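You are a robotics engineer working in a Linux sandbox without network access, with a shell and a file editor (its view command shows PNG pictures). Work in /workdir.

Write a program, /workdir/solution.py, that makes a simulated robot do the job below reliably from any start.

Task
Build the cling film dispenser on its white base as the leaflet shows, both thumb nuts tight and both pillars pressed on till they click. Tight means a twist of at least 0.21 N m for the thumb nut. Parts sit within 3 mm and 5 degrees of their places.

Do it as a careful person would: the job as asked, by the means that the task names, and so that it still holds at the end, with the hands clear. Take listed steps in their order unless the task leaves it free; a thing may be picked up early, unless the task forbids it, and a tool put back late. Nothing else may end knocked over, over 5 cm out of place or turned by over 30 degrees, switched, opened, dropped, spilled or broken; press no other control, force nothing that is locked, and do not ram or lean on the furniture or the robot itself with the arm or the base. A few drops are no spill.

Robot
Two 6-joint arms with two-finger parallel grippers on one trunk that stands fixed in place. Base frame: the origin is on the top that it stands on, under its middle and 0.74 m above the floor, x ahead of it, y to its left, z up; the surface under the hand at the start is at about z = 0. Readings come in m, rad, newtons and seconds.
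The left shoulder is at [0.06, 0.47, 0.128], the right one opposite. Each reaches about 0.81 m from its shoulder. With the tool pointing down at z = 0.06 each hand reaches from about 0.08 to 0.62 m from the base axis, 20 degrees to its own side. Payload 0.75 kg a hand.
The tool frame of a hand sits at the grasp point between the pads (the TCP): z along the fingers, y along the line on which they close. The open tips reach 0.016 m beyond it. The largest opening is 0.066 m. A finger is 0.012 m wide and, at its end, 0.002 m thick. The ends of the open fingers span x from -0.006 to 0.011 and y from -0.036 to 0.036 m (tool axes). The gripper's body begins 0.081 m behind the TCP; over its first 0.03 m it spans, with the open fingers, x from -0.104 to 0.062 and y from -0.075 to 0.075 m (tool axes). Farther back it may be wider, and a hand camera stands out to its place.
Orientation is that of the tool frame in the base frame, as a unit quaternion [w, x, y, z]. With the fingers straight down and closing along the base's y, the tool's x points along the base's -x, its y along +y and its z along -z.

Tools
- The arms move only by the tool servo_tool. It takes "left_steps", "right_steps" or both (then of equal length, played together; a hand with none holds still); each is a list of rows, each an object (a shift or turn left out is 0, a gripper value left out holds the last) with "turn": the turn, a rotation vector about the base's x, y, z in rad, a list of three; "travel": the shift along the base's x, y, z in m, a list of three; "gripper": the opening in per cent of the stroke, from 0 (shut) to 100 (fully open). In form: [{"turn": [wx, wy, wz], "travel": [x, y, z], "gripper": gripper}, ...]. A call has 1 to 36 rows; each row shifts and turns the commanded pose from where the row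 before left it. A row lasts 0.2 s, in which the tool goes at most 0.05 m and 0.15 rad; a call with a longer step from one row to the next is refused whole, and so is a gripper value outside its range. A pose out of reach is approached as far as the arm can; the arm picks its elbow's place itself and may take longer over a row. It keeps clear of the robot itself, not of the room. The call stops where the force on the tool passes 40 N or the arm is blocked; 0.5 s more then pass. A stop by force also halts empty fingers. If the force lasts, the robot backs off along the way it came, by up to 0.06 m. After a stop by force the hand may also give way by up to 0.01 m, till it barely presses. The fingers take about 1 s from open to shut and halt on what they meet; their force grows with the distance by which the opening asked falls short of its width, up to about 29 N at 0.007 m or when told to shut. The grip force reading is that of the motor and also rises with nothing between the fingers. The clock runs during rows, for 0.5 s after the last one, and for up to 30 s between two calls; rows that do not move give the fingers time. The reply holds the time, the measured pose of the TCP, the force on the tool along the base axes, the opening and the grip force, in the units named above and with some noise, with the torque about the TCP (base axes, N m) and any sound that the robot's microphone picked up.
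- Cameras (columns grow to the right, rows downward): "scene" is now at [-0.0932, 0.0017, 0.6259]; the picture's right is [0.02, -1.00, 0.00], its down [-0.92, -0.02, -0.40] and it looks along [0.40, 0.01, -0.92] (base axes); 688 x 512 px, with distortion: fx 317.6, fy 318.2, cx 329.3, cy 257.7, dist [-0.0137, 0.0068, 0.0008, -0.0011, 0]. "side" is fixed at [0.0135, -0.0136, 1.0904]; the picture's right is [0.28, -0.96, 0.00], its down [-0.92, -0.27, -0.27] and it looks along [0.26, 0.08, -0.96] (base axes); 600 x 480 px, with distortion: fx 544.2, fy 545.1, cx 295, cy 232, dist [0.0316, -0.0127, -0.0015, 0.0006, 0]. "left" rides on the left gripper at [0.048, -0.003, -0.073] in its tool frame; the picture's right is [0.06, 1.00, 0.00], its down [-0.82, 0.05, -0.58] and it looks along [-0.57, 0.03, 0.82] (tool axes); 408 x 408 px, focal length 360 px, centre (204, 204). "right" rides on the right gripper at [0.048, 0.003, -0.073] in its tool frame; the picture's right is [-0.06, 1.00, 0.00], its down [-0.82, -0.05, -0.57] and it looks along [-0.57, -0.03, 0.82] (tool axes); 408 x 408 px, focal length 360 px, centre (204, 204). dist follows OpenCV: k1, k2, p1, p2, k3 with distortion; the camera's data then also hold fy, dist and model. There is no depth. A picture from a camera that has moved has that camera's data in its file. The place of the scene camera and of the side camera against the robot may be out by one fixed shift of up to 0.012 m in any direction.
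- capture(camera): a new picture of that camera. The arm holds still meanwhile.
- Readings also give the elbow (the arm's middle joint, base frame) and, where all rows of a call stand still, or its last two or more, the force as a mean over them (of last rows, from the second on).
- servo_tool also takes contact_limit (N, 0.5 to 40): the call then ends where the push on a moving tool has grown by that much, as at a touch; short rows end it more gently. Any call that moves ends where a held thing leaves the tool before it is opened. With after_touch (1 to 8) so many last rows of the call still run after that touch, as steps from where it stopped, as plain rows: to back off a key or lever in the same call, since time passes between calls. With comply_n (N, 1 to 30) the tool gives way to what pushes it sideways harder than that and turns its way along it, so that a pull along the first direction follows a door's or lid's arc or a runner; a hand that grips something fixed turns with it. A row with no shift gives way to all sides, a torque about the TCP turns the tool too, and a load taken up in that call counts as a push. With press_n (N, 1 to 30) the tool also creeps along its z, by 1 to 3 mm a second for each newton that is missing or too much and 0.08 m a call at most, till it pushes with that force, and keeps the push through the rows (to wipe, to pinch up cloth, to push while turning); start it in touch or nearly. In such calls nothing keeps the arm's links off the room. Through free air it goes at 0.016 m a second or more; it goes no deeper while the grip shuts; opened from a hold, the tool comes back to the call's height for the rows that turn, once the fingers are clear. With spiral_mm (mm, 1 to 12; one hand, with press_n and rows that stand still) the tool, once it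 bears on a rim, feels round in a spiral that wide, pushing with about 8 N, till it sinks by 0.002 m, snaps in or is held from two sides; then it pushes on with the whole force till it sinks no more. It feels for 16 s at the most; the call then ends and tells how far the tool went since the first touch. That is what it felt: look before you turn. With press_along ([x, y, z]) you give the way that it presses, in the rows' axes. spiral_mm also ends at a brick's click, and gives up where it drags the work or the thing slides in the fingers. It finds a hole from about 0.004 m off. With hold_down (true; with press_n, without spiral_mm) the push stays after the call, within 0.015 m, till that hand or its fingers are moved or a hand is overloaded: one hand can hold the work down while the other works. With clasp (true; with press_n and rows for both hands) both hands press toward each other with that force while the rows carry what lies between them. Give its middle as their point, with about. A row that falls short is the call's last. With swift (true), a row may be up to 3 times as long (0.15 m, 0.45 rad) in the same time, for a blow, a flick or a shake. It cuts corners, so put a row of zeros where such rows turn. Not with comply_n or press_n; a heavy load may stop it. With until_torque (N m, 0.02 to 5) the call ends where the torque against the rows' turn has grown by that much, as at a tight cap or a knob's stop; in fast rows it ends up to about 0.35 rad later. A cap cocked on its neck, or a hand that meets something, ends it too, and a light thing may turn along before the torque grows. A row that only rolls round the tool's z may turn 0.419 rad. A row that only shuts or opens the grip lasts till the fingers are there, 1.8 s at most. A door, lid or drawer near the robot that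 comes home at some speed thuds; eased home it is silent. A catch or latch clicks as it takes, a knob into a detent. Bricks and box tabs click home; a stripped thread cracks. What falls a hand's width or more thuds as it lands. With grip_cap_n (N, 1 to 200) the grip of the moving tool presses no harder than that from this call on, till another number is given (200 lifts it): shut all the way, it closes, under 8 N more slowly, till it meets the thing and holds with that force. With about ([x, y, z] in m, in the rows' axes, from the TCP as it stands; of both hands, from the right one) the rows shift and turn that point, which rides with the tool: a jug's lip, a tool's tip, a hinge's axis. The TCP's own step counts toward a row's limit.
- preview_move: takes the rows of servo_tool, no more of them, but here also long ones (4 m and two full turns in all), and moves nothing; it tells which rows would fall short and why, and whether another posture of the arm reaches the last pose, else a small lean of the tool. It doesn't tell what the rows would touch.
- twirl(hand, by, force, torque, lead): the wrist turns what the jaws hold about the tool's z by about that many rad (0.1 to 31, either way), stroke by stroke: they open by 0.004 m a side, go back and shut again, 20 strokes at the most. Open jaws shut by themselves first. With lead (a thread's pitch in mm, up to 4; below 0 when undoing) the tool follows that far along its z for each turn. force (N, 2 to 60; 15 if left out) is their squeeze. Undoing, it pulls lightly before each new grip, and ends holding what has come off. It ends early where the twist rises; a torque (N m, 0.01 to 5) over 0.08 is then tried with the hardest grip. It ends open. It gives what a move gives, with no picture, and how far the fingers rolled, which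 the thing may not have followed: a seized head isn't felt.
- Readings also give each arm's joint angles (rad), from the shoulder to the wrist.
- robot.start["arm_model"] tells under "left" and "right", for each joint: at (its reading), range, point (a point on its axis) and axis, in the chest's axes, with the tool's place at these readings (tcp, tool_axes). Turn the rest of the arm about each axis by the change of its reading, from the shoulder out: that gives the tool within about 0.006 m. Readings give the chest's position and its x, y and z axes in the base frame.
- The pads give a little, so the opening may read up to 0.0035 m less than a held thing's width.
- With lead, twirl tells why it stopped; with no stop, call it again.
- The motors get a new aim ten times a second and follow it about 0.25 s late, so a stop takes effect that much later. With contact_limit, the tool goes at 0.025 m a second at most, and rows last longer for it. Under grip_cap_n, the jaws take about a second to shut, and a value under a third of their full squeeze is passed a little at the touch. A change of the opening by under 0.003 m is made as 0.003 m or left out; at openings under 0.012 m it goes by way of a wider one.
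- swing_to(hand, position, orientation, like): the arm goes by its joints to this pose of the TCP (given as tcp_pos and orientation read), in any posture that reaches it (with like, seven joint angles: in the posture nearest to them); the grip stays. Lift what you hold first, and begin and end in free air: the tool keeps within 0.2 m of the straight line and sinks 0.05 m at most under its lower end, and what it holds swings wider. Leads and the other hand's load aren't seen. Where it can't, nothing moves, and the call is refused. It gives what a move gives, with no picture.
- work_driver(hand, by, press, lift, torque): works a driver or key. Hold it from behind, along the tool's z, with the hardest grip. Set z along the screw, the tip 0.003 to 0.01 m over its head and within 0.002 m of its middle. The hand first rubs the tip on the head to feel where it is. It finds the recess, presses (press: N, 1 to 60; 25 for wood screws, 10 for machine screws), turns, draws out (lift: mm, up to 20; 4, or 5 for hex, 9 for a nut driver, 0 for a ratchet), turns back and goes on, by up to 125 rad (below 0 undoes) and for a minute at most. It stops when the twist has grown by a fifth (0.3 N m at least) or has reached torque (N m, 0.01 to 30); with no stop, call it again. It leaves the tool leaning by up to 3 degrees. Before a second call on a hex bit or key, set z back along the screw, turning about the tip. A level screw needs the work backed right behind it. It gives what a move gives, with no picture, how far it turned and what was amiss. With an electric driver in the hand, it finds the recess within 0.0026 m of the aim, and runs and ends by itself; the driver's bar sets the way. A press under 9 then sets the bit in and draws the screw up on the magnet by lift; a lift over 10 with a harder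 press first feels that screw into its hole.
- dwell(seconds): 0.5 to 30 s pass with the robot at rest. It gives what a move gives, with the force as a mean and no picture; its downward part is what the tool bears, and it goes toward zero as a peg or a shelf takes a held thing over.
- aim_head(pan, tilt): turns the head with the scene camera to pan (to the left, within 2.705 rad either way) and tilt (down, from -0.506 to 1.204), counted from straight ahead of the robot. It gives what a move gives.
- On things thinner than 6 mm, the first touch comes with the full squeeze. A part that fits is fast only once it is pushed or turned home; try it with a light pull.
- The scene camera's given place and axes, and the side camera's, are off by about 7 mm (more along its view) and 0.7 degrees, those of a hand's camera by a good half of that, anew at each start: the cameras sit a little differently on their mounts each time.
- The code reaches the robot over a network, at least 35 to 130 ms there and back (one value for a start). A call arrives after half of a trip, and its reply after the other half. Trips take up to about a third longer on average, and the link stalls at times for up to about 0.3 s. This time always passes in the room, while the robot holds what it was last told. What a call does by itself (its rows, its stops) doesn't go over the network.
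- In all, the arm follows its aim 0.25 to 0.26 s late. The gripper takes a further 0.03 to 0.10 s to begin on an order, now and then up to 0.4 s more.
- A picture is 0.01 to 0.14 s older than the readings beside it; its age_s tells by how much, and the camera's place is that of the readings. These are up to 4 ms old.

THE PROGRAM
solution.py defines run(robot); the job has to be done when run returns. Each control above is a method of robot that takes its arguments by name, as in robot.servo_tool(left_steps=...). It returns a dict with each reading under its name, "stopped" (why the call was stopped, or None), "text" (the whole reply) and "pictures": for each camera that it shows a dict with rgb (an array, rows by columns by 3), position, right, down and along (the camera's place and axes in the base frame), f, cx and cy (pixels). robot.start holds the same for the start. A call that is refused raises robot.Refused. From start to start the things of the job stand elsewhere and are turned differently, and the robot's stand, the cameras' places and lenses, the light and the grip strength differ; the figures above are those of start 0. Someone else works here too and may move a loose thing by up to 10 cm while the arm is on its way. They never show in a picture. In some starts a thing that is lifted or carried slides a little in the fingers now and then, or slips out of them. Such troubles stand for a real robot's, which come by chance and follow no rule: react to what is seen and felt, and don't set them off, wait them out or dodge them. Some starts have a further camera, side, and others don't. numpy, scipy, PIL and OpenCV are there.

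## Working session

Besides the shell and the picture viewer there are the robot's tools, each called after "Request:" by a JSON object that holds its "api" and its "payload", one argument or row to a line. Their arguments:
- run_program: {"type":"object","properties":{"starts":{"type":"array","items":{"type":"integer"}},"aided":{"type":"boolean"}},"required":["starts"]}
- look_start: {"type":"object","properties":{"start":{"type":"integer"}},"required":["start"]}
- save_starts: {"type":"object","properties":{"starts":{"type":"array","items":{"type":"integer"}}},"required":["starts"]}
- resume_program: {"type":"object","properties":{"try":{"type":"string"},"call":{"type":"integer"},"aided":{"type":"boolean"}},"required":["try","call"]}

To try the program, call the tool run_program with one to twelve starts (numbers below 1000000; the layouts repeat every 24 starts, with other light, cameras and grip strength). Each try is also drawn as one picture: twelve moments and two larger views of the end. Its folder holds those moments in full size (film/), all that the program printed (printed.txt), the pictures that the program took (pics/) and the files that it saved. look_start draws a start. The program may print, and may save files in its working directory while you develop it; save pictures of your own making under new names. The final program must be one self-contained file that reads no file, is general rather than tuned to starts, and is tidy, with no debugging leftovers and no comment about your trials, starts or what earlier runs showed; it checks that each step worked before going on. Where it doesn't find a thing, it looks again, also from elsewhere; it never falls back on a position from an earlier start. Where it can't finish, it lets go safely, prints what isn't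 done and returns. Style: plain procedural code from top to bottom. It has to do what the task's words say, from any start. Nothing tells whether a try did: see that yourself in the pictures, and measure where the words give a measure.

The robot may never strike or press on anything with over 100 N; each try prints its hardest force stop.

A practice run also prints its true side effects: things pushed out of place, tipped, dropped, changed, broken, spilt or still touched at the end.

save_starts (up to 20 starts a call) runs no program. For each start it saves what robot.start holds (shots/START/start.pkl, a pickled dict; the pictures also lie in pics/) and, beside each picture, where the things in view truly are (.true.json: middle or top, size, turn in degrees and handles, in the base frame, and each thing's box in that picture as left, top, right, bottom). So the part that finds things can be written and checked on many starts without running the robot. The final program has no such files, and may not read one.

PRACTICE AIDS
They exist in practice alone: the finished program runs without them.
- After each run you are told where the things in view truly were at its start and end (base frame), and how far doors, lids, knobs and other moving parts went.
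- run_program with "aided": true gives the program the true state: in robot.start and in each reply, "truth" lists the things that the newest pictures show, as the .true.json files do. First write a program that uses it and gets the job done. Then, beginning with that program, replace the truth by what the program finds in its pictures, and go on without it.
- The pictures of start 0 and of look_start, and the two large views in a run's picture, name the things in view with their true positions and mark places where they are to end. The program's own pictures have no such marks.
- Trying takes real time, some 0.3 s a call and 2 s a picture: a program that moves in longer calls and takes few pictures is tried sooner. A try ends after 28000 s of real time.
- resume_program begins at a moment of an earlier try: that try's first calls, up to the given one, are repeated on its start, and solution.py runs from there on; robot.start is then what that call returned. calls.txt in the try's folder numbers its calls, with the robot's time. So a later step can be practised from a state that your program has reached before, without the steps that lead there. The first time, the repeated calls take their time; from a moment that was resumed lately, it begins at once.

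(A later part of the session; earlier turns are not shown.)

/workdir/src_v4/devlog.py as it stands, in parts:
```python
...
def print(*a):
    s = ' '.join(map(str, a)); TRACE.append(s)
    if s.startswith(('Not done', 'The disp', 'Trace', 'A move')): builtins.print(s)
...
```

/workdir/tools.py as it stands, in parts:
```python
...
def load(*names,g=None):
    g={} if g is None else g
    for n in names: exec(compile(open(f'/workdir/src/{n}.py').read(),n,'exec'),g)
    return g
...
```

```bash
cd /workdir && cat src/f_hand.py src/i_main.py
```

```text
# ---------------------------------------------------------------- measuring with the hand cameras

PADS, FASTENED = pose((0, 0, 6 * MM)), ('nut', 'pillar')


def hand_view(arm):
    """A new picture from the hand, placed by the calibrated arm, with the fingers masked."""
    picture = arm['robot'].capture(camera=arm['side'])['pictures'][arm['side']]
    view = make_view(picture, arm['camera'])
    view['hidden'] = silhouette(view, finger_shape(arm['width']), grow=4)
    view['T'] = tool(arm) @ arm['camera']
    return view


def best_fit(view, shape, guess, sigma, others, span, steps):
    """The best of several fits, each begun a step away from the guess."""
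    fits = [fit(view, shape, guess, sigma, others, span, nudged(guess, np.array(step, float))) for step in steps]
    best = max(fits, key=lambda entry: entry[1])
    fit(view, shape, guess, sigma, others, 3, best[0])  # DEV
    return best


def star(reach, turn=0.0):
    steps = [(0, 0), (reach, 0), (-reach, 0), (0, reach), (0, -reach)][:5 if reach else 1]
    return [(x, y, 0, 0, 0, a) for x, y in steps for a in sorted({0.0, turn, -turn})]


def calibrate(arm, base):
    """Finds the arm's errors that bring all its sightings of the base into agreement."""
    def residuals(errors):
        set_errors(arm, errors)
        return np.concatenate([root @ gap(tool(arm, q) @ arm['camera'] @ seen, base) for q, seen, root in arm['sightings']])

    errors = arm['errors']
    for _ in range(4):
        miss = residuals(errors)
        J = np.array([(residuals(errors + 1e-6 * e) - miss) / 1e-6 for e in np.eye(errors.size)]).T
        misfit = np.sum(miss.reshape(-1, 6) ** 2, axis=1)
        weight = np.repeat(1 / (1 + misfit / (4 * np.median(misfit) + 20)) ** 2, 6)
        errors = errors - np.linalg.solve(J.T @ (J * weight[:, None]) + np.diag(ERROR_SIGMA ** -2),
                                          J.T @ (weight * miss) + errors / ERROR_SIGMA ** 2)
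    set_errors(arm, errors)
    return np.sum(residuals(errors).reshape(-1, 6) ** 2, axis=1)


def sight_base(cell, arm, view, others=()):
    """Measures the base in a hand's picture and sharpens that arm's calibration by it."""
    base, known = cell['base'], len(arm['sightings'])
    steps, span = (star(0.015, 0.07), 30) if known < 2 else (star(0.006), 20) if known < 5 else (star(0), 8)
    doubt = np.array([0.02] * 3 + [0.06] * 3) / (1 if known < 5 else 5)
    T, share, information = best_fit(view, SHAPES['base'], base, doubt, others, span, steps)
    SHOW(view, 'base %.2f' % share)  # DEV
    print('  base', arm['side'], '%.2f' % share, gap(T, base)[:3] * 1000, gap(T, base)[3:] / DEG)  # DEV
    if share < 0.7:
        return False
    noise = np.linalg.inv(4 * information + 100 * np.eye(6)) + np.diag([0.3 * MM] * 3 + [1.5e-3] * 3) ** 2
    variances, axes = np.linalg.eigh(noise)
    arm['sightings'].append((arm['q'], inv(view['T']) @ T, (axes / np.sqrt(variances)).T))
    arm['misfit'] = calibrate(arm, base)
    view['T'] = tool(arm) @ arm['camera']
    return True


def seat_camera(arm):
    """Finds where the camera sits on the hand from how it sees the fingers."""
    view = make_view(arm['robot'].capture(camera=arm['side'])['pictures'][arm['side']], arm['seat'])
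    T, share, _ = best_fit(view, finger_shape(arm['width']), np.eye(4), [3 * MM] * 3 + [6e-3] * 3, (), 30, star(4 * MM))
    SHOW(view, 'fingers %.2f' % share)  # DEV
    if share > 0.7:
        arm['seat'] = pose((-1.1 * MM, 0, 0), rot((0, 2e-3, 0))) @ inv(T) @ arm['seat']
        set_errors(arm, arm['errors'])
    return share > 0.7


def learn_arm(cell, arm):
    """Looks at the base from several sides till the arm's errors are known."""
    sign = np.sign(arm['points'][1][1])
    vantages = [(0.03, 0.09, 0.30, -50, 0), (-0.06, 0.08, 0.22, -130, 8), (0.05, 0.12, 0.20, -80, -8),
                (-0.06, 0.06, 0.21, 0, 10), (0.04, 0.12, 0.21, 50, 0), (-0.07, 0.03, 0.19, -40, -12),
                (0.05, 0.13, 0.18, 5, 12), (-0.05, 0.1, 0.26, -90, 0), (0.0, 0.1, 0.26, 20, 0)]
    seated = False
    for x, y, distance, yaw, lean in vantages:
        T = pointing((0, 0, 0), sign * yaw * DEG, (0, lean * DEG, 0))
        camera = T @ arm['seat']
        T[:3, 3] = apply(cell['base'], (x, sign * y, 0)) - camera[:3, 2] * distance - camera[:3, 3]
        T[2, 3] = max(T[2, 3], 0.11)
        T[:2, 3] = aloft(arm, T, True)[:2, 3]
        path = line(arm, arm['q'], T, 0.18, solve(arm, T)) if arm['sightings'] else None
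        if (follow(arm, path) if path else travel(arm, T, FULL_OPENING)):
            seated = seated or seat_camera(arm)
            if seated and sight_base(cell, arm, hand_view(arm)) and np.sum(arm['misfit'] < 40) >= 7:
                break
    print(arm['side'], 'errors', arm['errors'] * 1000, 'misfit', arm.get('misfit'))  # DEV
    return len(arm['sightings']) >= 5 and park(arm)


def measure(view, kind, guess, sigma, others, steps):
    """The best fit of a thing, its share and its covariance; a nut's ribs are tried in several places."""
    shapes = [moved(SHAPES[kind], flat(0, 0, 0, turn * DEG)) for turn in range(0, 45 if kind == 'nut' else 1, 9)]
    fits = [best_fit(view, shape, guess, sigma, others, 16, steps) for shape in shapes]
    T, share, information = max(fits, key=lambda entry: entry[1])
    fit(view, shapes[int(np.argmax([f[1] for f in fits]))], guess, sigma, others, 3, T)  # DEV
    return T, share, np.linalg.inv(information + np.linalg.inv(sigma))


def around(cell, thing):
    return solids(other for other in cell['things'] if other is not thing)


def locate(cell, arm, thing, along, across):
    """Measures a resting thing whose place is in doubt by so much; false if it is not there."""
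    view, kind, T, others = hand_view(arm), thing['kind'], thing['T'], around(cell, thing)
    axes = np.kron(np.eye(2), flat(0, 0, 0, yaw_of(T))[:3, :3])
    sigma = axes @ np.diag([along, across, 0.35 * MM, 0.007, 0.007, 0.05 if kind == 'nut' else 15 * across]) ** 2 @ axes.T
    steps = [axes @ (x * along, y * across, 0, 0, 0, 0) for x, y, *_ in star(1) + [(2, 0), (-2, 0)]]
    found, share, spread = measure(view, kind, T, sigma, others, steps)
    if share < 0.75 and REST_HEIGHT[kind]:
        # It may have fallen off its holder, or lie askew on it.
        sigma += axes @ np.diag([along, across, 12 * MM, 4 * DEG * (kind == 'ring'), 4 * DEG, 0]) ** 2 @ axes.T
        drops = [gap(at_height(T, cell['eye'], T[2, 3] + drop * MM), T) for drop in (-20, -10, 0, 10)]
        fallen = measure(view, kind, T, sigma, others, [drop + step for drop in drops for step in steps])
        if fallen[1] > share + 0.15:
            found, share, spread = fallen
            print('FALLEN')  # DEV
    SHOW(view, 'locate %s %.2f' % (kind, share))  # DEV
    print('  locate', kind, '%.2f' % share, gap(found, T)[:3] * 1000, gap(found, T)[3:] / DEG, 'sd', np.diag(spread)[:3] ** .5 * 1000)  # DEV
    if share < 0.55 or np.diag(spread)[:2].max() > (2.5 * MM) ** 2:
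        return False
    thing['T'] = found
    return True


def fit_held(cell, arm, view, doubt, steps):
    """The held thing's pose in the tool, and its share; doubt and steps are in the tool's axes, in mm and degrees."""
    thing, here = arm['held'], tool(arm)
    guess = here @ arm['grasp']
    lever = np.kron(np.eye(2), here[:3, :3])
    lever[:3, 3:] = np.cross(here[:3, :3].T, guess[:3, 3] - (here @ PADS)[:3, 3]).T
    lever *= np.repeat((MM, DEG), 3)
    sigma = lever @ np.diag(doubt) ** 2 @ lever.T
    T, share, _ = measure(view, thing['kind'], guess, sigma, around(cell, thing), [lever @ step for step in steps])
    g = np.linalg.solve(lever, gap(T, guess)); print('   fit_held', thing['kind'], doubt[0], '%.2f' % share, g[:3], g[3:], 'w %.1f' % (arm['width'] * 1000))  # DEV
    SHOW(view, 'held %s %s %.2f' % (thing['kind'], doubt[0], share))  # DEV
    return inv(here) @ T, share


def note_grasp(cell, arm):
    """Measures how a thing that has just been gripped lies in the fingers."""
    steps = [(0, y, 0, 0, 0, 0) for y in (0, 0.8, -0.8)]
    grasp, share = fit_held(cell, arm, hand_view(arm), (0.7, 0.6, 0.7, 0.7, 0.7, 1.0), steps)
    if share > 0.5:
        arm['grasp'] = grasp


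def check_grasp(cell, arm, view):
    """Measures the held thing again, since it may have slid or swung between the pads; false if it can't be made out."""
    slides = ((0, 0, 0), (5, 0, 0), (-5, 0, 0), (0, 6, 0), (0, 0, 7), (0, 0, -7), (0, 6, 7), (0, 6, -7))
    swings = [(0, z, turn) for z in (-3, 4) for turn in (-36, -25, -14, 14, 25, 36)]
    grasp, share = fit_held(cell, arm, view, (0.4, 0.25, 0.4, 0.25, 0.4, 0.3), [np.zeros(6)])
    for pitch, starts, margin in ((5, slides, 0.04), (20, swings, 0.2)):
        steps = [(x, 0, z, 0, turn, 0) for x, z, turn in starts]
        slid, slid_share = fit_held(cell, arm, view, (pitch * 0.2 + 3, 0.4, pitch * 0.2 + 3, 0.5, pitch, 0.5), steps)
        if slid_share > share + margin + 0.08 * (norm(gap(slid, grasp)[:3]) < 2 * MM):
            grasp, share = slid, slid_share
            print('SLID', len(CALLS))  # DEV
        if share > 0.6:
            break
    if share > 0.45:
        arm['grasp'] = grasp
    arm['held']['T'] = tool(arm) @ arm['grasp']
    return share > 0.45


def in_place(kind, T, seat):
    """Whether a thing is in its seat; a stud or peg holds a fastened thing upright, so its height counts most."""
    miss, leeway = gap(T, seat), 2 if kind in FASTENED else 1
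    return abs(miss[2]) < 4 * MM and norm(miss[:2]) < leeway * 2.4 * MM and norm(miss[3:]) < leeway * 2.5 * DEG


def seated(cell, arm, thing, seat):
    """Looks at a thing that has been let go, from two heights if need be; true if it is in its seat.

    A fastened thing that can't be made out counts as seated, since its click or its twist has been felt."""
    sigma = np.diag([2 * MM, 2 * MM, 3 * MM, 2 * DEG, 2 * DEG, 2 * DEG]) ** 2
    steps = star(3 * MM) + [(0, 0, 7 * MM, *(seat[:3, 1] * tilt * DEG)) for tilt in (-5, 0, 5)] + [(0, 0, 13 * MM, 0, 0, 0)]
    thing['seen'] = False
    for distance in (0.0, 0.05):
        if distance:
            move(arm, nudged(tool(arm), np.r_[-distance * tool(arm)[:3, 2] + (0, 0, 0.01), np.zeros(3)]))
        view = hand_view(arm)
        T, share, spread = measure(view, thing['kind'], seat, sigma, around(cell, thing), steps)
        level, level_share, _ = measure(view, thing['kind'], seat, sigma * np.diag([1, 1, 0.01, 0.02, 0.02, 1]),
                                        around(cell, thing), star(0))
        print('  level %.2f loose %.2f' % (level_share, share), gap(T, seat)[:3] * 1000)  # DEV
        if level_share > share - 0.08:
            T, share = level, level_share
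        SHOW(view, 'seated %s %.2f' % (thing['kind'], share))  # DEV
        print('  seated', thing['kind'], '%.2f' % share, gap(T, seat)[:3] * 1000, gap(T, seat)[3:] / DEG, 'sd', np.diag(spread) ** .5 * 1000)  # DEV
        if share > 0.5:
            thing['T'], thing['seen'] = T, True
            if in_place(thing['kind'], T, seat):
                return True
    return thing['kind'] in FASTENED and not thing['seen']


# ---------------------------------------------------------------- the job

def job_steps():
    """The leaflet's steps in their order: name, kind of part, and its seat on the base."""
    def seat(x, y, z=0.0, yaw=0):
        return flat(x * MM, y * MM, z * MM, yaw * DEG)

    sides, ends = (('left', 1), ('right', -1)), (('far', 1), ('near', -1))
    steps = [(name + ' side bracket', 'bracket', seat(STUD[0], s * (WALL_Y + 3), 0, 90 - 90 * s)) for name, s in sides]
    steps += [(name + ' thumb nut', 'nut', seat(STUD[0], s * STUD[1], 6)) for name, s in sides]
    steps += [(name + ' pillar', 'pillar', seat(PEG[0], s * PEG[1])) for name, s in sides]
    steps += [('cup ring', 'ring', seat(PEG[0], 0, 45, 90))]
    for kind in ('roller', 'rod'):
        steps += [(name + ' ' + kind, kind, seat(STUD[0] + s * SLOTS[kind], 0, 67, 90)) for name, s in ends]
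    return steps + [('film roll', 'film', seat(STUD[0], 0, 103.3, 90))]


def set_up(cell):
    """Moves the hands out of the view, finds the base and the things, and calibrates both arms."""
    if not all(swing_aside(arm) for arm in cell['arms'].values()):
        return False
    for glance in GLANCES:
        picture = scene_picture(cell, glance)
        found = find_base(picture)
        if found:
            break
    else:
        return False
    cell['base'], cell['scene_error'], cell['balance'] = found
    leaflet = find_leaflet(scene_view(cell, picture), cell['base'])
    cell['things'] = [{'kind': 'robot', 'T': np.eye(4)}, {'kind': 'base', 'T': cell['base']}, {'kind': 'leaflet', 'T': leaflet}]
    survey(cell, COUNTS)
    return all(learn_arm(cell, arm) for arm in cell['arms'].values())


def carry(cell, plan):
    """Takes the thing to the plan's end and lets it go there; false if that failed."""
    arm, thing = plan['arm'], plan['thing']
    thing['T'], thing['seen'] = plan['start'], False
    print('carry', arm['side'], thing['kind'], 'cost %.1f' % plan['cost'], 'relay' * plan['relay'], 'lean', (plan['grip'][0, 2] / DEG).round(), 'q', solve(arm, thing['T'] @ plan['grip']), solve(arm, plan['end'] @ plan['grip']), len(CALLS))  # DEV
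    taken = take(cell, arm, thing, plan['grip'])
    origin = thing['T'] @ plan['grip']
    if taken and put(cell, arm, plan['end'], DESCENT['relay' if plan['relay'] else thing['kind']]):
        let_go(arm)
        thing['T'], thing['seen'] = plan['end'], True
        return True
    print('CARRY FAILED', 'taken' * taken, 'holding' * holding(arm), len(CALLS))  # DEV
    arm['shunned'].append(plan['end' if taken else 'start'] @ plan['grip'])
    if arm['held']:
        put_back(arm, origin)
    return False


def fasten(cell, carrier, thing, seat):
    """Tightens a nut or presses a pillar home, with the arm of that side; true once it is fast and down."""
    arm, is_nut = cell['arms']['left' if (inv(cell['base']) @ seat)[1, 3] > 0 else 'right'], thing['kind'] == 'nut'
    if arm is not carrier:
        park(carrier)
    for _ in range(3):
        fast = tighten(arm, seat) if is_nut else press(cell, arm, thing, seat)
        withdraw(arm)
        down = seated(cell, arm, thing, seat)
        thing['threaded'] = is_nut and (fast or (thing['seen'] and thing['T'][2, 3] < seat[2, 3] + 5 * MM))
        if (fast and down) or not thing['threaded']:
            break
    park(arm)
    return fast and down


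def build(cell, kind, seat):
    """Gets one part into its seat, fastens it and checks it; tries again where that fails."""
    for _ in range(8):
        survey(cell, [kind])
        plan = choose(cell, kind, seat)
        if plan is None:
            print('NO PLAN')  # DEV
            cell['misses'] = []
            continue
        arm, thing = plan['arm'], plan['thing']
        done = carry(cell, plan) and not plan['relay']
        withdraw(arm)
        if done and (kind == 'nut' or (kind == 'pillar' and not arm['clicked'])):
            done = fasten(cell, arm, thing, seat)
        else:
            done = done and seated(cell, arm, thing, plan['end'])
            park(arm)
        if done:
            thing.update(T=seat, seen=True, built=True)
            return True
        print('NOT BUILT', 'relay' * plan['relay'], len(CALLS))  # DEV
        if thing.get('threaded'):
            break
    return False


def run(robot):
    robot = Spy(robot)  # DEV
    np.set_printoptions(linewidth=200, suppress=True, precision=2)  # DEV
    cell = {'robot': robot, 'arms': {side: make_arm(robot, side) for side in ('left', 'right')},
            'head': robot.start['head pan, tilt'], 'glance': GLANCES[0], 'misses': []}
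    steps = job_steps()
    ready = set_up(cell)
    while ready and steps and build(cell, steps[0][1], cell['base'] @ steps[0][2]):
        print('Done:', steps.pop(0)[0])
    print('Not done: ' + ', '.join(step[0] for step in steps) if steps else 'The dispenser is built.')
    return cell  # DEV


job = run  # DEV
def run(robot):  # DEV
    cell = None  # DEV
    try: cell = job(robot)  # DEV
    except Exception: print(traceback.format_exc())  # DEV
    dump(cell)  # DEV
```

```bash
cd /workdir && cat src/devlog.py && cat src/e_scene.py && cat > an32.py <<'E'
import pickle,sys,numpy as np
np.set_printoptions(linewidth=220,suppress=True,precision=3)
CALLS,LOG,IMS,cell=pickle.load(open('runs/016_start4/log.pkl','rb'))
print(type(CALLS[660]), CALLS[660] if not isinstance(CALLS[660],dict) else CALLS[660].keys())
E
python an32.py | cut -c1-3000
```

```text
import pickle, time, traceback, builtins
LOG, CALLS, IMS, TRACE = [], [], [], []
def print(*a):
    s = ' '.join(map(str, a)); TRACE.append(s)
    if s.startswith(('Not done', 'The disp', 'Trace', 'A move')): builtins.print(s)
class Spy:
    def __init__(s, robot): s.r = robot; s.start = robot.start; s.Refused = robot.Refused; CALLS.append(('start', {}, robot.start))
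    def __getattr__(s, name):
        def f(**kw):
            r = getattr(s.r, name)(**kw); CALLS.append((name, kw, r))
            extra = [x for x in r['text'].split('\n') if not x.startswith(('time', 'left_', 'right_', 'chest', 'head', 'left joints', 'right joints', 'taken'))]
            if extra: print('   >>', len(CALLS) - 1, name, extra)
            return r
        return f
def SHOW(view, tag):
    IMS.append((len(CALLS) - 1, tag, dict(view, rgb=np.clip(view['rgb'], 0, 255).astype(np.uint8))))
def dump(cell=None):
    open('trace.txt', 'w').write('\n'.join(TRACE) + '\n')
    if cell:
        cell = dict(cell, robot=None, arms={k: dict(a, robot=None) for k, a in cell['arms'].items()})
    pickle.dump((CALLS, LOG, IMS, cell), open('log.pkl', 'wb'))


# ---------------------------------------------------------------- finding things with the scene camera

BASE_TOP = 10 * MM
COUNTS = {'ring': 1, 'bracket': 2, 'pillar': 2, 'nut': 2, 'rod': 2, 'film': 1, 'roller': 2}
REST_HEIGHT = {'ring': 14, 'bracket': 0, 'pillar': 0, 'nut': 0, 'rod': 26, 'film': 37, 'roller': 26}
REST_YAWS = {'bracket': range(0, 360, 12), 'pillar': [0], 'nut': [0], 'rod': range(0, 180, 5)}
GLANCES = ((0, 0), (0.35, 0), (-0.35, 0), (0, -0.2))
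TABLE_SPOTS = [(x, y) for x in np.arange(0.02, 0.6, 0.08) for y in np.arange(-0.56, 0.57, 0.08)]


def solids(things):
    return [piece for thing in things for piece in moved(SHAPES[thing['kind']], thing['T'])]


def white_balance(view, base):
    """The factors that make the base's face a neutral grey of 200."""
    face = np.array(block(np.linspace(-0.11, 0.11, 15), np.linspace(-0.15, 0.15, 21), [0]))
    pixels = project(view, apply(base, face))
    pixels = pixels[in_sight(view, pixels)]
    return 200 / np.percentile(sample(view['rgb'], pixels[None])[0], 70, axis=0)


def find_base(picture):
    """The base's pose, and the scene camera's error and white balance as the base shows them; or None."""
    stated = stated_pose(picture)
    view = make_view(picture, stated)
    red, blue = view['rgb'][..., 0], view['rgb'][..., 2]
    pale = ((red > 0.85 * blue) & (red > 0.6 * np.percentile(red, 98))).astype(np.float32)
    rests = [flat(0, 0, BASE_TOP, yaw * DEG) for yaw in range(-18, 19, 6)]
    score, guess = search(view, SHAPES['base'][:1], rests, pale, pale, [s for s in TABLE_SPOTS if s[0] < 0.4])
    T, share, _ = fit(view, SHAPES['base'], guess, [0.02, 0.02, 0.015, 0.015, 0.015, 0.1], span=10)
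    if score < 0.6 or share < 0.6:
        return None
    base = flat(*T[:2, 3], BASE_TOP, yaw_of(T))
    return base, inv(stated) @ base @ inv(T) @ stated, white_balance(view, T)


def find_leaflet(view, base):
    pale = colour_mask(view['rgb'], 'pale').astype(np.float32) * (1 - silhouette(view, moved(SHAPES['base'], base)))
    guesses = [flat(base[0, 3] + 0.16, base[1, 3] + y) for y in np.arange(-0.24, 0.2, 0.03)]
    fits = [fit(view, SHAPES['leaflet'], guess, [0.02, 0.03, 1e-3, 1e-3, 0.02, 0.1], span=14) for guess in guesses]
    return max(fits, key=lambda entry: entry[1])[0]


def over_base(cell, T):
    x, y, _ = np.abs(apply(inv(cell['base']), T[:3, 3]))
    return x < 0.1235 and y < 0.164


def at_height(T, eye, height):
    """T slid along the line of sight to that height."""
    ray = T[:3, 3] - eye
    return pose(T[:3, 3] + ray * (height - T[2, 3]) / ray[2], T[:3, :3])


def find_things(cell, view, kind):
    """The things of a kind that lie loose and aren't noted yet; places that twice proved empty don't count."""
    shape, found, count = SHAPES[kind], [], missing(cell, kind)
    known = cell['things'] + [a for a in cell['misses'] if a['kind'] == kind
                              and sum(norm(gap(a['T'], b['T'])[:2]) < 0.012 for b in cell['misses']) > 1]
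    colour = shape[0]['colour']
    mask = colour_mask(view['rgb'], colour).astype(np.float32)
    rests = [flat(0, 0, REST_HEIGHT[kind] * MM, yaw * DEG) for yaw in REST_YAWS.get(kind, range(0, 180, 10))]
    while len(found) < count:
        alike = [thing for thing in known + found if thing['kind'] != 'base' or colour in LIGHT]
        taken = silhouette(view, solids(alike), grow=1)
        score, guess = search(view, shape, rests, mask * (1 - 0.75 * taken), mask * (1 - taken), TABLE_SPOTS)
        LOG.append(('search', kind, score))  # DEV
        if score < 0.42:
            break
        if guess[2, 3] < BASE_TOP and over_base(cell, guess):
            guess = at_height(guess, view['T'][:3, 3], BASE_TOP)
        T = fit(view, shape, guess, [0.005, 0.005, 1e-4, 1e-3, 1e-3, 0.1], solids(known + found), span=5)[0]
        found.append({'kind': kind, 'T': T, 'doubt': 1 - score})
    return found


def scene_picture(cell, glance):
    if glance != cell['glance']:
        cell['robot'].aim_head(pan=cell['head'][0] + glance[0], tilt=cell['head'][1] + glance[1])
        cell['glance'] = glance
    return cell['robot'].capture(camera='scene')['pictures']['scene']


def scene_view(cell, picture):
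    return make_view(picture, stated_pose(picture) @ cell['scene_error'], cell['balance'])


def missing(cell, kind):
    return COUNTS[kind] - sum(thing['kind'] == kind for thing in cell['things'])


def survey(cell, wanted):
    """Notes where the loose things lie; looks from other head angles too till the wanted kinds are all found."""
    cell['things'] = [thing for thing in cell['things'] if thing['kind'] not in COUNTS or thing.get('seen')]
    for glance in GLANCES:
        view = scene_view(cell, scene_picture(cell, glance))
        cell['eye'] = view['T'][:3, 3]
        for kind in COUNTS:
            cell['things'] += find_things(cell, view, kind)
        if not any(missing(cell, kind) for kind in wanted):
            break
    print('survey', ' '.join('%s(%d,%d,%d;%.1f)' % (t['kind'][:3], *(t['T'][:2, 3] * 1000), yaw_of(t['T']) / DEG, t['doubt']) for t in cell['things'] if t['kind'] in COUNTS and not t.get('seen')))  # DEV
<class 'tuple'> ('capture', {'camera': 'left'}, {'stopped': None, 'text': 'taken', 'taken': '', 'truth': [{'name': 'side bracket', 'centre': [0.367, 0.173, 0.049], 'size': [0.066, 0.132, 0.078], 'yaw': 91.0, 'tilt': 0, 'foot_top_z': [0.01, 0.088]}, {'name': 'side bracket', 'centre': [0.366, -0.072, 0.049], 'size': [0.066, 0.132, 0.078], 'yaw': -90.0, 'tilt': 0, 'foot_top_z': [0.01, 0.088]}, {'name': 'cup ring', 'centre': [0.242, 0.049, 0.059], 'size': [0.162, 0.101, 0.008], 'yaw': -90.0, 'tilt': 0, 'foot_top_z': [0.055, 0.063]}, {'name': 'roller', 'centre': [0.388, 0.051, 0.077], 'size': [0.208, 0.034, 0.034], 'yaw': -90.0, 'tilt': 2, 'foot_top_z': [0.059, 0.095]}, {'name': 'guide rod', 'centre': [0.199, 0.429, 0.026], 'size': [0.208, 0.013, 0.013], 'yaw': -105.0, 'tilt': 11, 'foot_top_z': [0.018, 0.034]}, {'name': 'roller', 'centre': [0.346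, 0.051, 0.077], 'size': [0.208, 0.034, 0.034], 'yaw': -90.0, 'tilt': 11, 'foot_top_z': [0.057, 0.097]}, {'name': 'guide rod', 'centre': [0.42, 0.049, 0.077], 'size': [0.208, 0.013, 0.013], 'yaw': -90.0, 'tilt': 11, 'foot_top_z': [0.069, 0.085]}, {'name': 'narrow film roll', 'centre': [0.435, 0.367, 0.037], 'size': [0.16, 0.06, 0.06], 'yaw': -105.0, 'tilt': 0, 'foot_top_z': [0.006, 0.067]}, {'name': 'thumb nut', 'centre': [0.366, 0.188, 0.026], 'size': [0.03, 0.03, 0.019], 'yaw': -116.0, 'tilt': 0, 'foot_top_z': [0.016, 0.035]}, {'name': 'pillar', 'centre': [0.242, -0.018, 0.039], 'size': [0.02, 0.02, 0.058], 'yaw': -60.0, 'tilt': 0, 'foot_top_z': [0.01, 0.068]}, {'name': 'thumb nut', 'centre': [0.366, -0.088, 0.026], 'size': [0.03, 0.03, 0.019], 'yaw': 167.0, 'tilt': 0, 'foot_top_z': [0.016, 0.035]}, {'name': 'pillar', 'centre': [0.242, 0.118, 0.039], 'size': [0.02, 0.02, 0.058], 'yaw': -70.0, 'tilt': 0, 'foot_top_z': [0.01, 0.068]}, {'name': 'roller rack', 'centre': [0.322, 0.396, 0.016], 'size': [0.2, 0.287, 0.032], 'yaw': -105.0, 'tilt': 0, 'foot_top_z': [0.0, 0.032]}, {'name': 'ring stand', 'centre': [0.303, -0.388, 0.007], 'size': [0.064, 0.12, 0.014], 'yaw': -88.0, 'tilt': 0, 'foot_top_z': [0.0, 0.014]}], 'pictures': {'left': {'position': array([0.198, 0.452, 0.203]), 'right': array([ 0.988, -0.157, -0.001]), 'down': array([-0.13 , -0.823,  0.552]), 'along': array([-0.088, -0.545, -0.834]), 'f': 360.4, 'cx': 204.0, 'cy': 204.0, 'age_s': 0.088, 'rgb': array([[[ 18,  14,  14],
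        [ 19,  19,  16],
        [ 18,  18,  15],
        ...,
        [ 73,  88,  99],
        [ 76,  89, 100],
        [ 73,  85,  97]],

       [[ 17,  14,  11],
        [ 18,  15,  13],
        [ 18,  15,  13],
        ...,
        [ 74,  85,  95],
        [ 75,  85,  95],
        [ 72,  84,  96]],

       [[ 15,  11,  11],
        [ 14,  11,  10],
        [ 17,  14,  11],
        ...,
        [ 71,  83,  93],
        [ 73,  84,  95],
        [ 75,  85,  99]],

       ...,

       [[ 20,  18,  12],
        [ 36,  33,  25],
        [ 59,  55,  48],
        ...,
        [ 22,  21,  20],
        [ 19,  18,  18],
        [ 18,  18,  17]],

       [[ 24,  21,  14],
        [ 44,  40,  32],
        [ 61,  56,  50],
        ...,
        [ 20,  19,  17],
        [ 19,  18,  16],
        [ 19,  17,  16]],

       [[ 28,  23,  19],
        [ 52,  47,  39],
        [ 60,  54,  44],
        ...,
        [ 19,  19,  15],
        [ 21,  20,  16],
        [ 21,  19,  19]]], shape=(408, 408, 3), dtype=uint8)}}})
```

```bash
cd /workdir && ls runs/016_start4 runs/016_start4/film; ls runs
```

```text
runs/016_start4:
calls.txt
film
film.png
log.pkl
pics
printed.txt
solution.py
trace.txt

runs/016_start4/film:
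00_0s.png
01_86s.png
02_143s.png
03_269s.png
04_515s.png
05_707s.png
06_968s.png
07_1119s.png
08_1406s.png
09_1547s.png
10_1550s.png
11_1564s.png
003_start0
004_start0
005_start0
006_start0
007_start0
008_start0
009_start0
009_start1
009_start2
010_start0
011_start1
012_start0
012_start1
013_start1
013_start2
013_start3
013_start4
013_start5
013_start6
013_start7
013_start8
014_start10
014_start11
014_start12
014_start13
014_start14
014_start15
014_start16
014_start3
014_start4
014_start7
014_start8
014_start9
015_start1
015_start10
015_start17
015_start18
015_start19
015_start2
015_start20
015_start21
015_start22
015_start23
015_start5
015_start9
016_start12
016_start14
016_start19
016_start2
016_start4
016_start9
```

```bash
cd /workdir && cat > an32.py <<'E'
import pickle,sys,numpy as np
np.set_printoptions(linewidth=220,suppress=True,precision=3)
run=sys.argv[1]; a,b=int(sys.argv[2]),int(sys.argv[3]); side=sys.argv[4]
CALLS,LOG,IMS,cell=pickle.load(open('runs/%s/log.pkl'%run,'rb'))
for i in range(a,b):
    n,kw,r=CALLS[i]
    if side+'_tcp_pos' not in r: print(i,n); continue
    rows=kw.get(side+'_steps',[])
    tot=np.sum([x['travel'] for x in rows],0) if rows else None
    print(i,n,len(rows),'sum',None if tot is None else tot*1000,'tcp',np.array(r[side+'_tcp_pos'])*1000,'q',np.array(r[side+'_joint angles']),'F',r[side+'_wrist_force'],'w',r[side+'_width'], [l[-60:] for l in r['text'].split('\n') if 'reach' in l or 'stopped' in l])
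print(CALLS[0][2]['arm_model'][side]['range'])
E
python an32.py 016_start4 655 700 left | cut -c1-330
```

```text
655 servo_tool 3 sum [0. 0. 0.] tcp [422.5  49.5 143.1] q [ 0.827  0.651  0.     0.887  0.089  1.475 -0.707] F [3.8, -2.8, -1.6] w 0.0661 []
656 capture
657 servo_tool 29 sum [-127.228  431.43    97.778] tcp [295.2 481.1 254. ] q [-0.005 -0.403  0.     1.888 -0.049  1.66   0.037] F [4.1, -1.2, 2.2] w 0.0661 []
658 capture
659 servo_tool 29 sum [-102.372  -75.825 -125.562] tcp [189.7 405.5 129.4] q [ 0.496 -0.691  0.     2.491 -0.026  1.353 -1.288] F [1.1, -0.6, 0.6] w 0.0661 []
660 capture
661 servo_tool 17 sum [ 11.593  25.279 -45.395] tcp [201.4 431.1  89.8] q [ 0.298 -0.326  0.     2.44  -0.023  1.391 -1.484] F [1.1, -0.4, 3.5] w 0.0661 ["m would meet the robot's body; short by 0.005 m and 0.0 rad)"]
662 capture
663 servo_tool 7 sum [  1.286  -0.446 -32.147] tcp [200.7 431.   88.8] q [ 0.297 -0.321  0.     2.44  -0.021  1.391 -1.487] F [-0.8, 0.2, 1.6] w 0.0255 ["would meet the robot's body; short by 0.004 m and 0.017 rad)"]
664 servo_tool 3 sum [ 1.735 -0.257 25.608] tcp [200.5 431.6 112.1] q [ 0.295 -0.365  0.     2.389 -0.021  1.489 -1.491] F [-2.2, 0.9, -2.0] w 0.0255 []
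665 servo_tool 3 sum [0.281 0.014 5.143] tcp [199.2 431.4 115.1] q [ 0.3   -0.37   0.     2.384 -0.023  1.506 -1.484] F [1.4, 0.1, -3.6] w 0.0255 []
666 servo_tool 3 sum [-0.962  0.263 -1.762] tcp [198.7 432.4 113.9] q [ 0.3   -0.367  0.     2.386 -0.026  1.506 -1.482] F [-1.3, 1.1, -3.5] w 0.0255 []
667 servo_tool 3 sum [-0.655  0.303 -2.564] tcp [198.4 431.8 110.7] q [ 0.3   -0.356  0.     2.391 -0.021  1.496 -1.482] F [-0.9, 1.0, -2.6] w 0.0255 []
668 servo_tool 3 sum [-0.573  0.345 -3.034] tcp [197.4 432.5 107.5] q [ 0.297 -0.347  0.     2.398 -0.021  1.487 -1.487] F [0.5, 0.3, -2.9] w 0.0255 []
669 servo_tool 18 sum [  0.109  -0.465 -63.164] tcp [198.1 432.1  52.7] q [ 0.293 -0.22   0.     2.506 -0.019  1.248 -1.491] F [-6.4, 0.2, 28.2] w 0.0224 []
670 servo_tool 3 sum [ 0.969 -0.107 -3.535] tcp [197.8 432.2  53.1] q [ 0.293 -0.222  0.     2.506 -0.021  1.25  -1.484] F [-2.0, 0.9, 10.7] w 0.0238 [' after the stop); the commanded pose is now the measured one']
671 servo_tool 12 sum [ 0.472  4.151 29.888] tcp [199.9 431.7  48. ] q [ 0.29  -0.208  0.     2.51  -0.019  1.222 -1.497] F [1.2, -0.5, -3.6] w 0.0162 [' after the stop); the commanded pose is now the measured one']
672 servo_tool 3 sum [0. 0. 0.] tcp [205.3 430.7  49.2] q [ 0.29  -0.209  0.     2.501 -0.021  1.213 -1.489] F [9.8, -3.2, -7.3] w 0.0641 []
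673 servo_tool 35 sum [ 94.157  53.439 174.648] tcp [296.7 484.6 221.7] q [-0.019 -0.382  0.     1.977 -0.049  1.578 -0.01 ] F [0.4, 0.2, -0.4] w 0.0661 []
674 capture
675 servo_tool 24 sum [ -92.611  -13.312 -125.545] tcp [203.1 471.1 101.6] q [ 0.042 -0.632  0.     2.559 -0.037  1.264  1.379] F [0.6, -0.3, -1.4] w 0.0661 []
676 capture
677 servo_tool 18 sum [ -2.716 -33.513 -35.162] tcp [198.1 439.   89.5] q [ 0.269 -0.319  0.     2.443 -0.035  1.41   1.607] F [0.5, 0.0, 3.3] w 0.0661 ["m would meet the robot's body; short by 0.011 m and 0.0 rad)"]
678 capture
679 servo_tool 6 sum [  0.983  -0.435 -32.013] tcp [197.4 439.6  88.6] q [ 0.269 -0.318  0.     2.447 -0.037  1.407  1.602] F [0.8, -0.6, 3.4] w 0.0246 ["would meet the robot's body; short by 0.005 m and 0.035 rad)"]
680 servo_tool 3 sum [ 1.282 -2.69  27.356] tcp [196.5 437.  112.9] q [ 0.276 -0.358  0.     2.389 -0.026  1.517  1.607] F [-1.6, 0.9, -2.1] w 0.0246 []
681 servo_tool 3 sum [ 0.072 -0.58   3.021] tcp [195.7 435.6 114.7] q [ 0.278 -0.358  0.     2.384 -0.019  1.529  1.621] F [-0.5, -0.3, -3.4] w 0.0246 []
682 servo_tool 3 sum [-0.905  0.161 -1.744] tcp [195.3 436.4 114.1] q [ 0.279 -0.351  0.     2.384 -0.024  1.531  1.628] F [-1.2, 0.4, -3.2] w 0.0246 []
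683 servo_tool 3 sum [-0.607  0.225 -1.867] tcp [194.8 436.5 112.2] q [ 0.284 -0.347  0.     2.389 -0.03   1.524  1.635] F [-2.0, 0.5, -2.3] w 0.0246 []
684 servo_tool 3 sum [-0.638  0.096 -2.125] tcp [193.3 436.8 109.4] q [ 0.281 -0.344  0.     2.398 -0.024  1.517  1.639] F [0.2, 0.7, -3.9] w 0.0246 []
685 servo_tool 19 sum [ -0.187  -0.652 -63.03 ] tcp [196.7 434.9  51.7] q [ 0.283 -0.216  0.     2.51  -0.023  1.25   1.632] F [-1.1, -1.9, 12.4] w 0.0238 []
686 servo_tool 3 sum [ 0.257  0.146 -3.372] tcp [196.  436.1  45.6] q [ 0.279 -0.192  0.     2.517 -0.024  1.229  1.635] F [0.9, -1.2, 0.4] w 0.0246 []
687 servo_tool 3 sum [-0.924  0.196 -1.492] tcp [192.6 437.3  43.1] q [ 0.281 -0.195  0.     2.532 -0.028  1.216  1.639] F [-0.6, -0.2, -3.8] w 0.0246 []
688 servo_tool 3 sum [-0.805  0.084 -1.619] tcp [192.7 437.8  42.6] q [ 0.276 -0.195  0.     2.534 -0.028  1.213  1.632] F [-1.4, 0.7, -1.4] w 0.0246 []
689 servo_tool 3 sum [-0.749 -0.203 -1.461] tcp [192.2 436.7  40. ] q [ 0.278 -0.185  0.     2.536 -0.023  1.204  1.634] F [-2.3, -0.6, -1.9] w 0.0246 []
690 servo_tool 3 sum [-0.119 -0.225 -0.959] tcp [191.5 437.4  39.5] q [ 0.279 -0.192  0.     2.543 -0.024  1.197  1.637] F [-2.4, 0.5, -2.0] w 0.0246 []
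691 servo_tool 3 sum [ 0.666 -0.397 -0.604] tcp [192.4 436.7  38.7] q [ 0.283 -0.183  0.     2.538 -0.026  1.196  1.642] F [-0.4, 1.1, -2.9] w 0.0246 []
692 servo_tool 3 sum [ 0.93  -0.373 -0.726] tcp [193.6 436.2  39.1] q [ 0.288 -0.197  0.     2.545 -0.028  1.185  1.648] F [-3.3, 0.7, 0.7] w 0.0246 []
693 servo_tool 3 sum [ 0.487 -0.149 -1.106] tcp [194.5 435.1  36.9] q [ 0.286 -0.178  0.     2.539 -0.024  1.18   1.646] F [-1.3, 0.1, -3.0] w 0.0246 []
694 servo_tool 3 sum [ 1.094 -0.314 -0.524] tcp [195.  435.4  36.9] q [ 0.283 -0.187  0.     2.543 -0.024  1.175  1.639] F [-1.7, -0.1, -2.0] w 0.0246 []
695 servo_tool 3 sum [ 0.518 -0.247 -0.618] tcp [195.9 435.   36.4] q [ 0.284 -0.178  0.     2.538 -0.024  1.175  1.642] F [-2.7, 0.5, -0.3] w 0.0246 []
696 servo_tool 3 sum [ 0.977 -0.328 -0.639] tcp [196.1 434.5  35.4] q [ 0.29  -0.188  0.     2.546 -0.026  1.161  1.641] F [-2.3, 0.2, -2.4] w 0.0246 []
697 servo_tool 12 sum [-2.136  0.866 61.866] tcp [197.1 434.8  98. ] q [ 0.291 -0.347  0.     2.429 -0.028  1.438  1.641] F [-0.4, 0.7, 0.3] w 0.0246 []
698 servo_tool 3 sum [0. 0. 0.] tcp [197.1 435.   98. ] q [ 0.291 -0.347  0.     2.429 -0.03   1.44   1.641] F [0.0, -0.8, -0.4] w 0.0658 []
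699 servo_tool 30 sum [ 96.663  46.626 156.335] tcp [294.9 480.8 251.5] q [ 0.005 -0.421  0.     1.909 -0.061  1.632  0.054] F [1.9, 0.4, -0.7] w 0.0658 []
[[-3.05433, 3.05433], [-1.81514, 1.22173], [0.0, 0.0], [0.03491, 3.10669], [-3.05433, 3.05433], [-1.8326, 2.19911], [-3.05433, 3.05433]]
```

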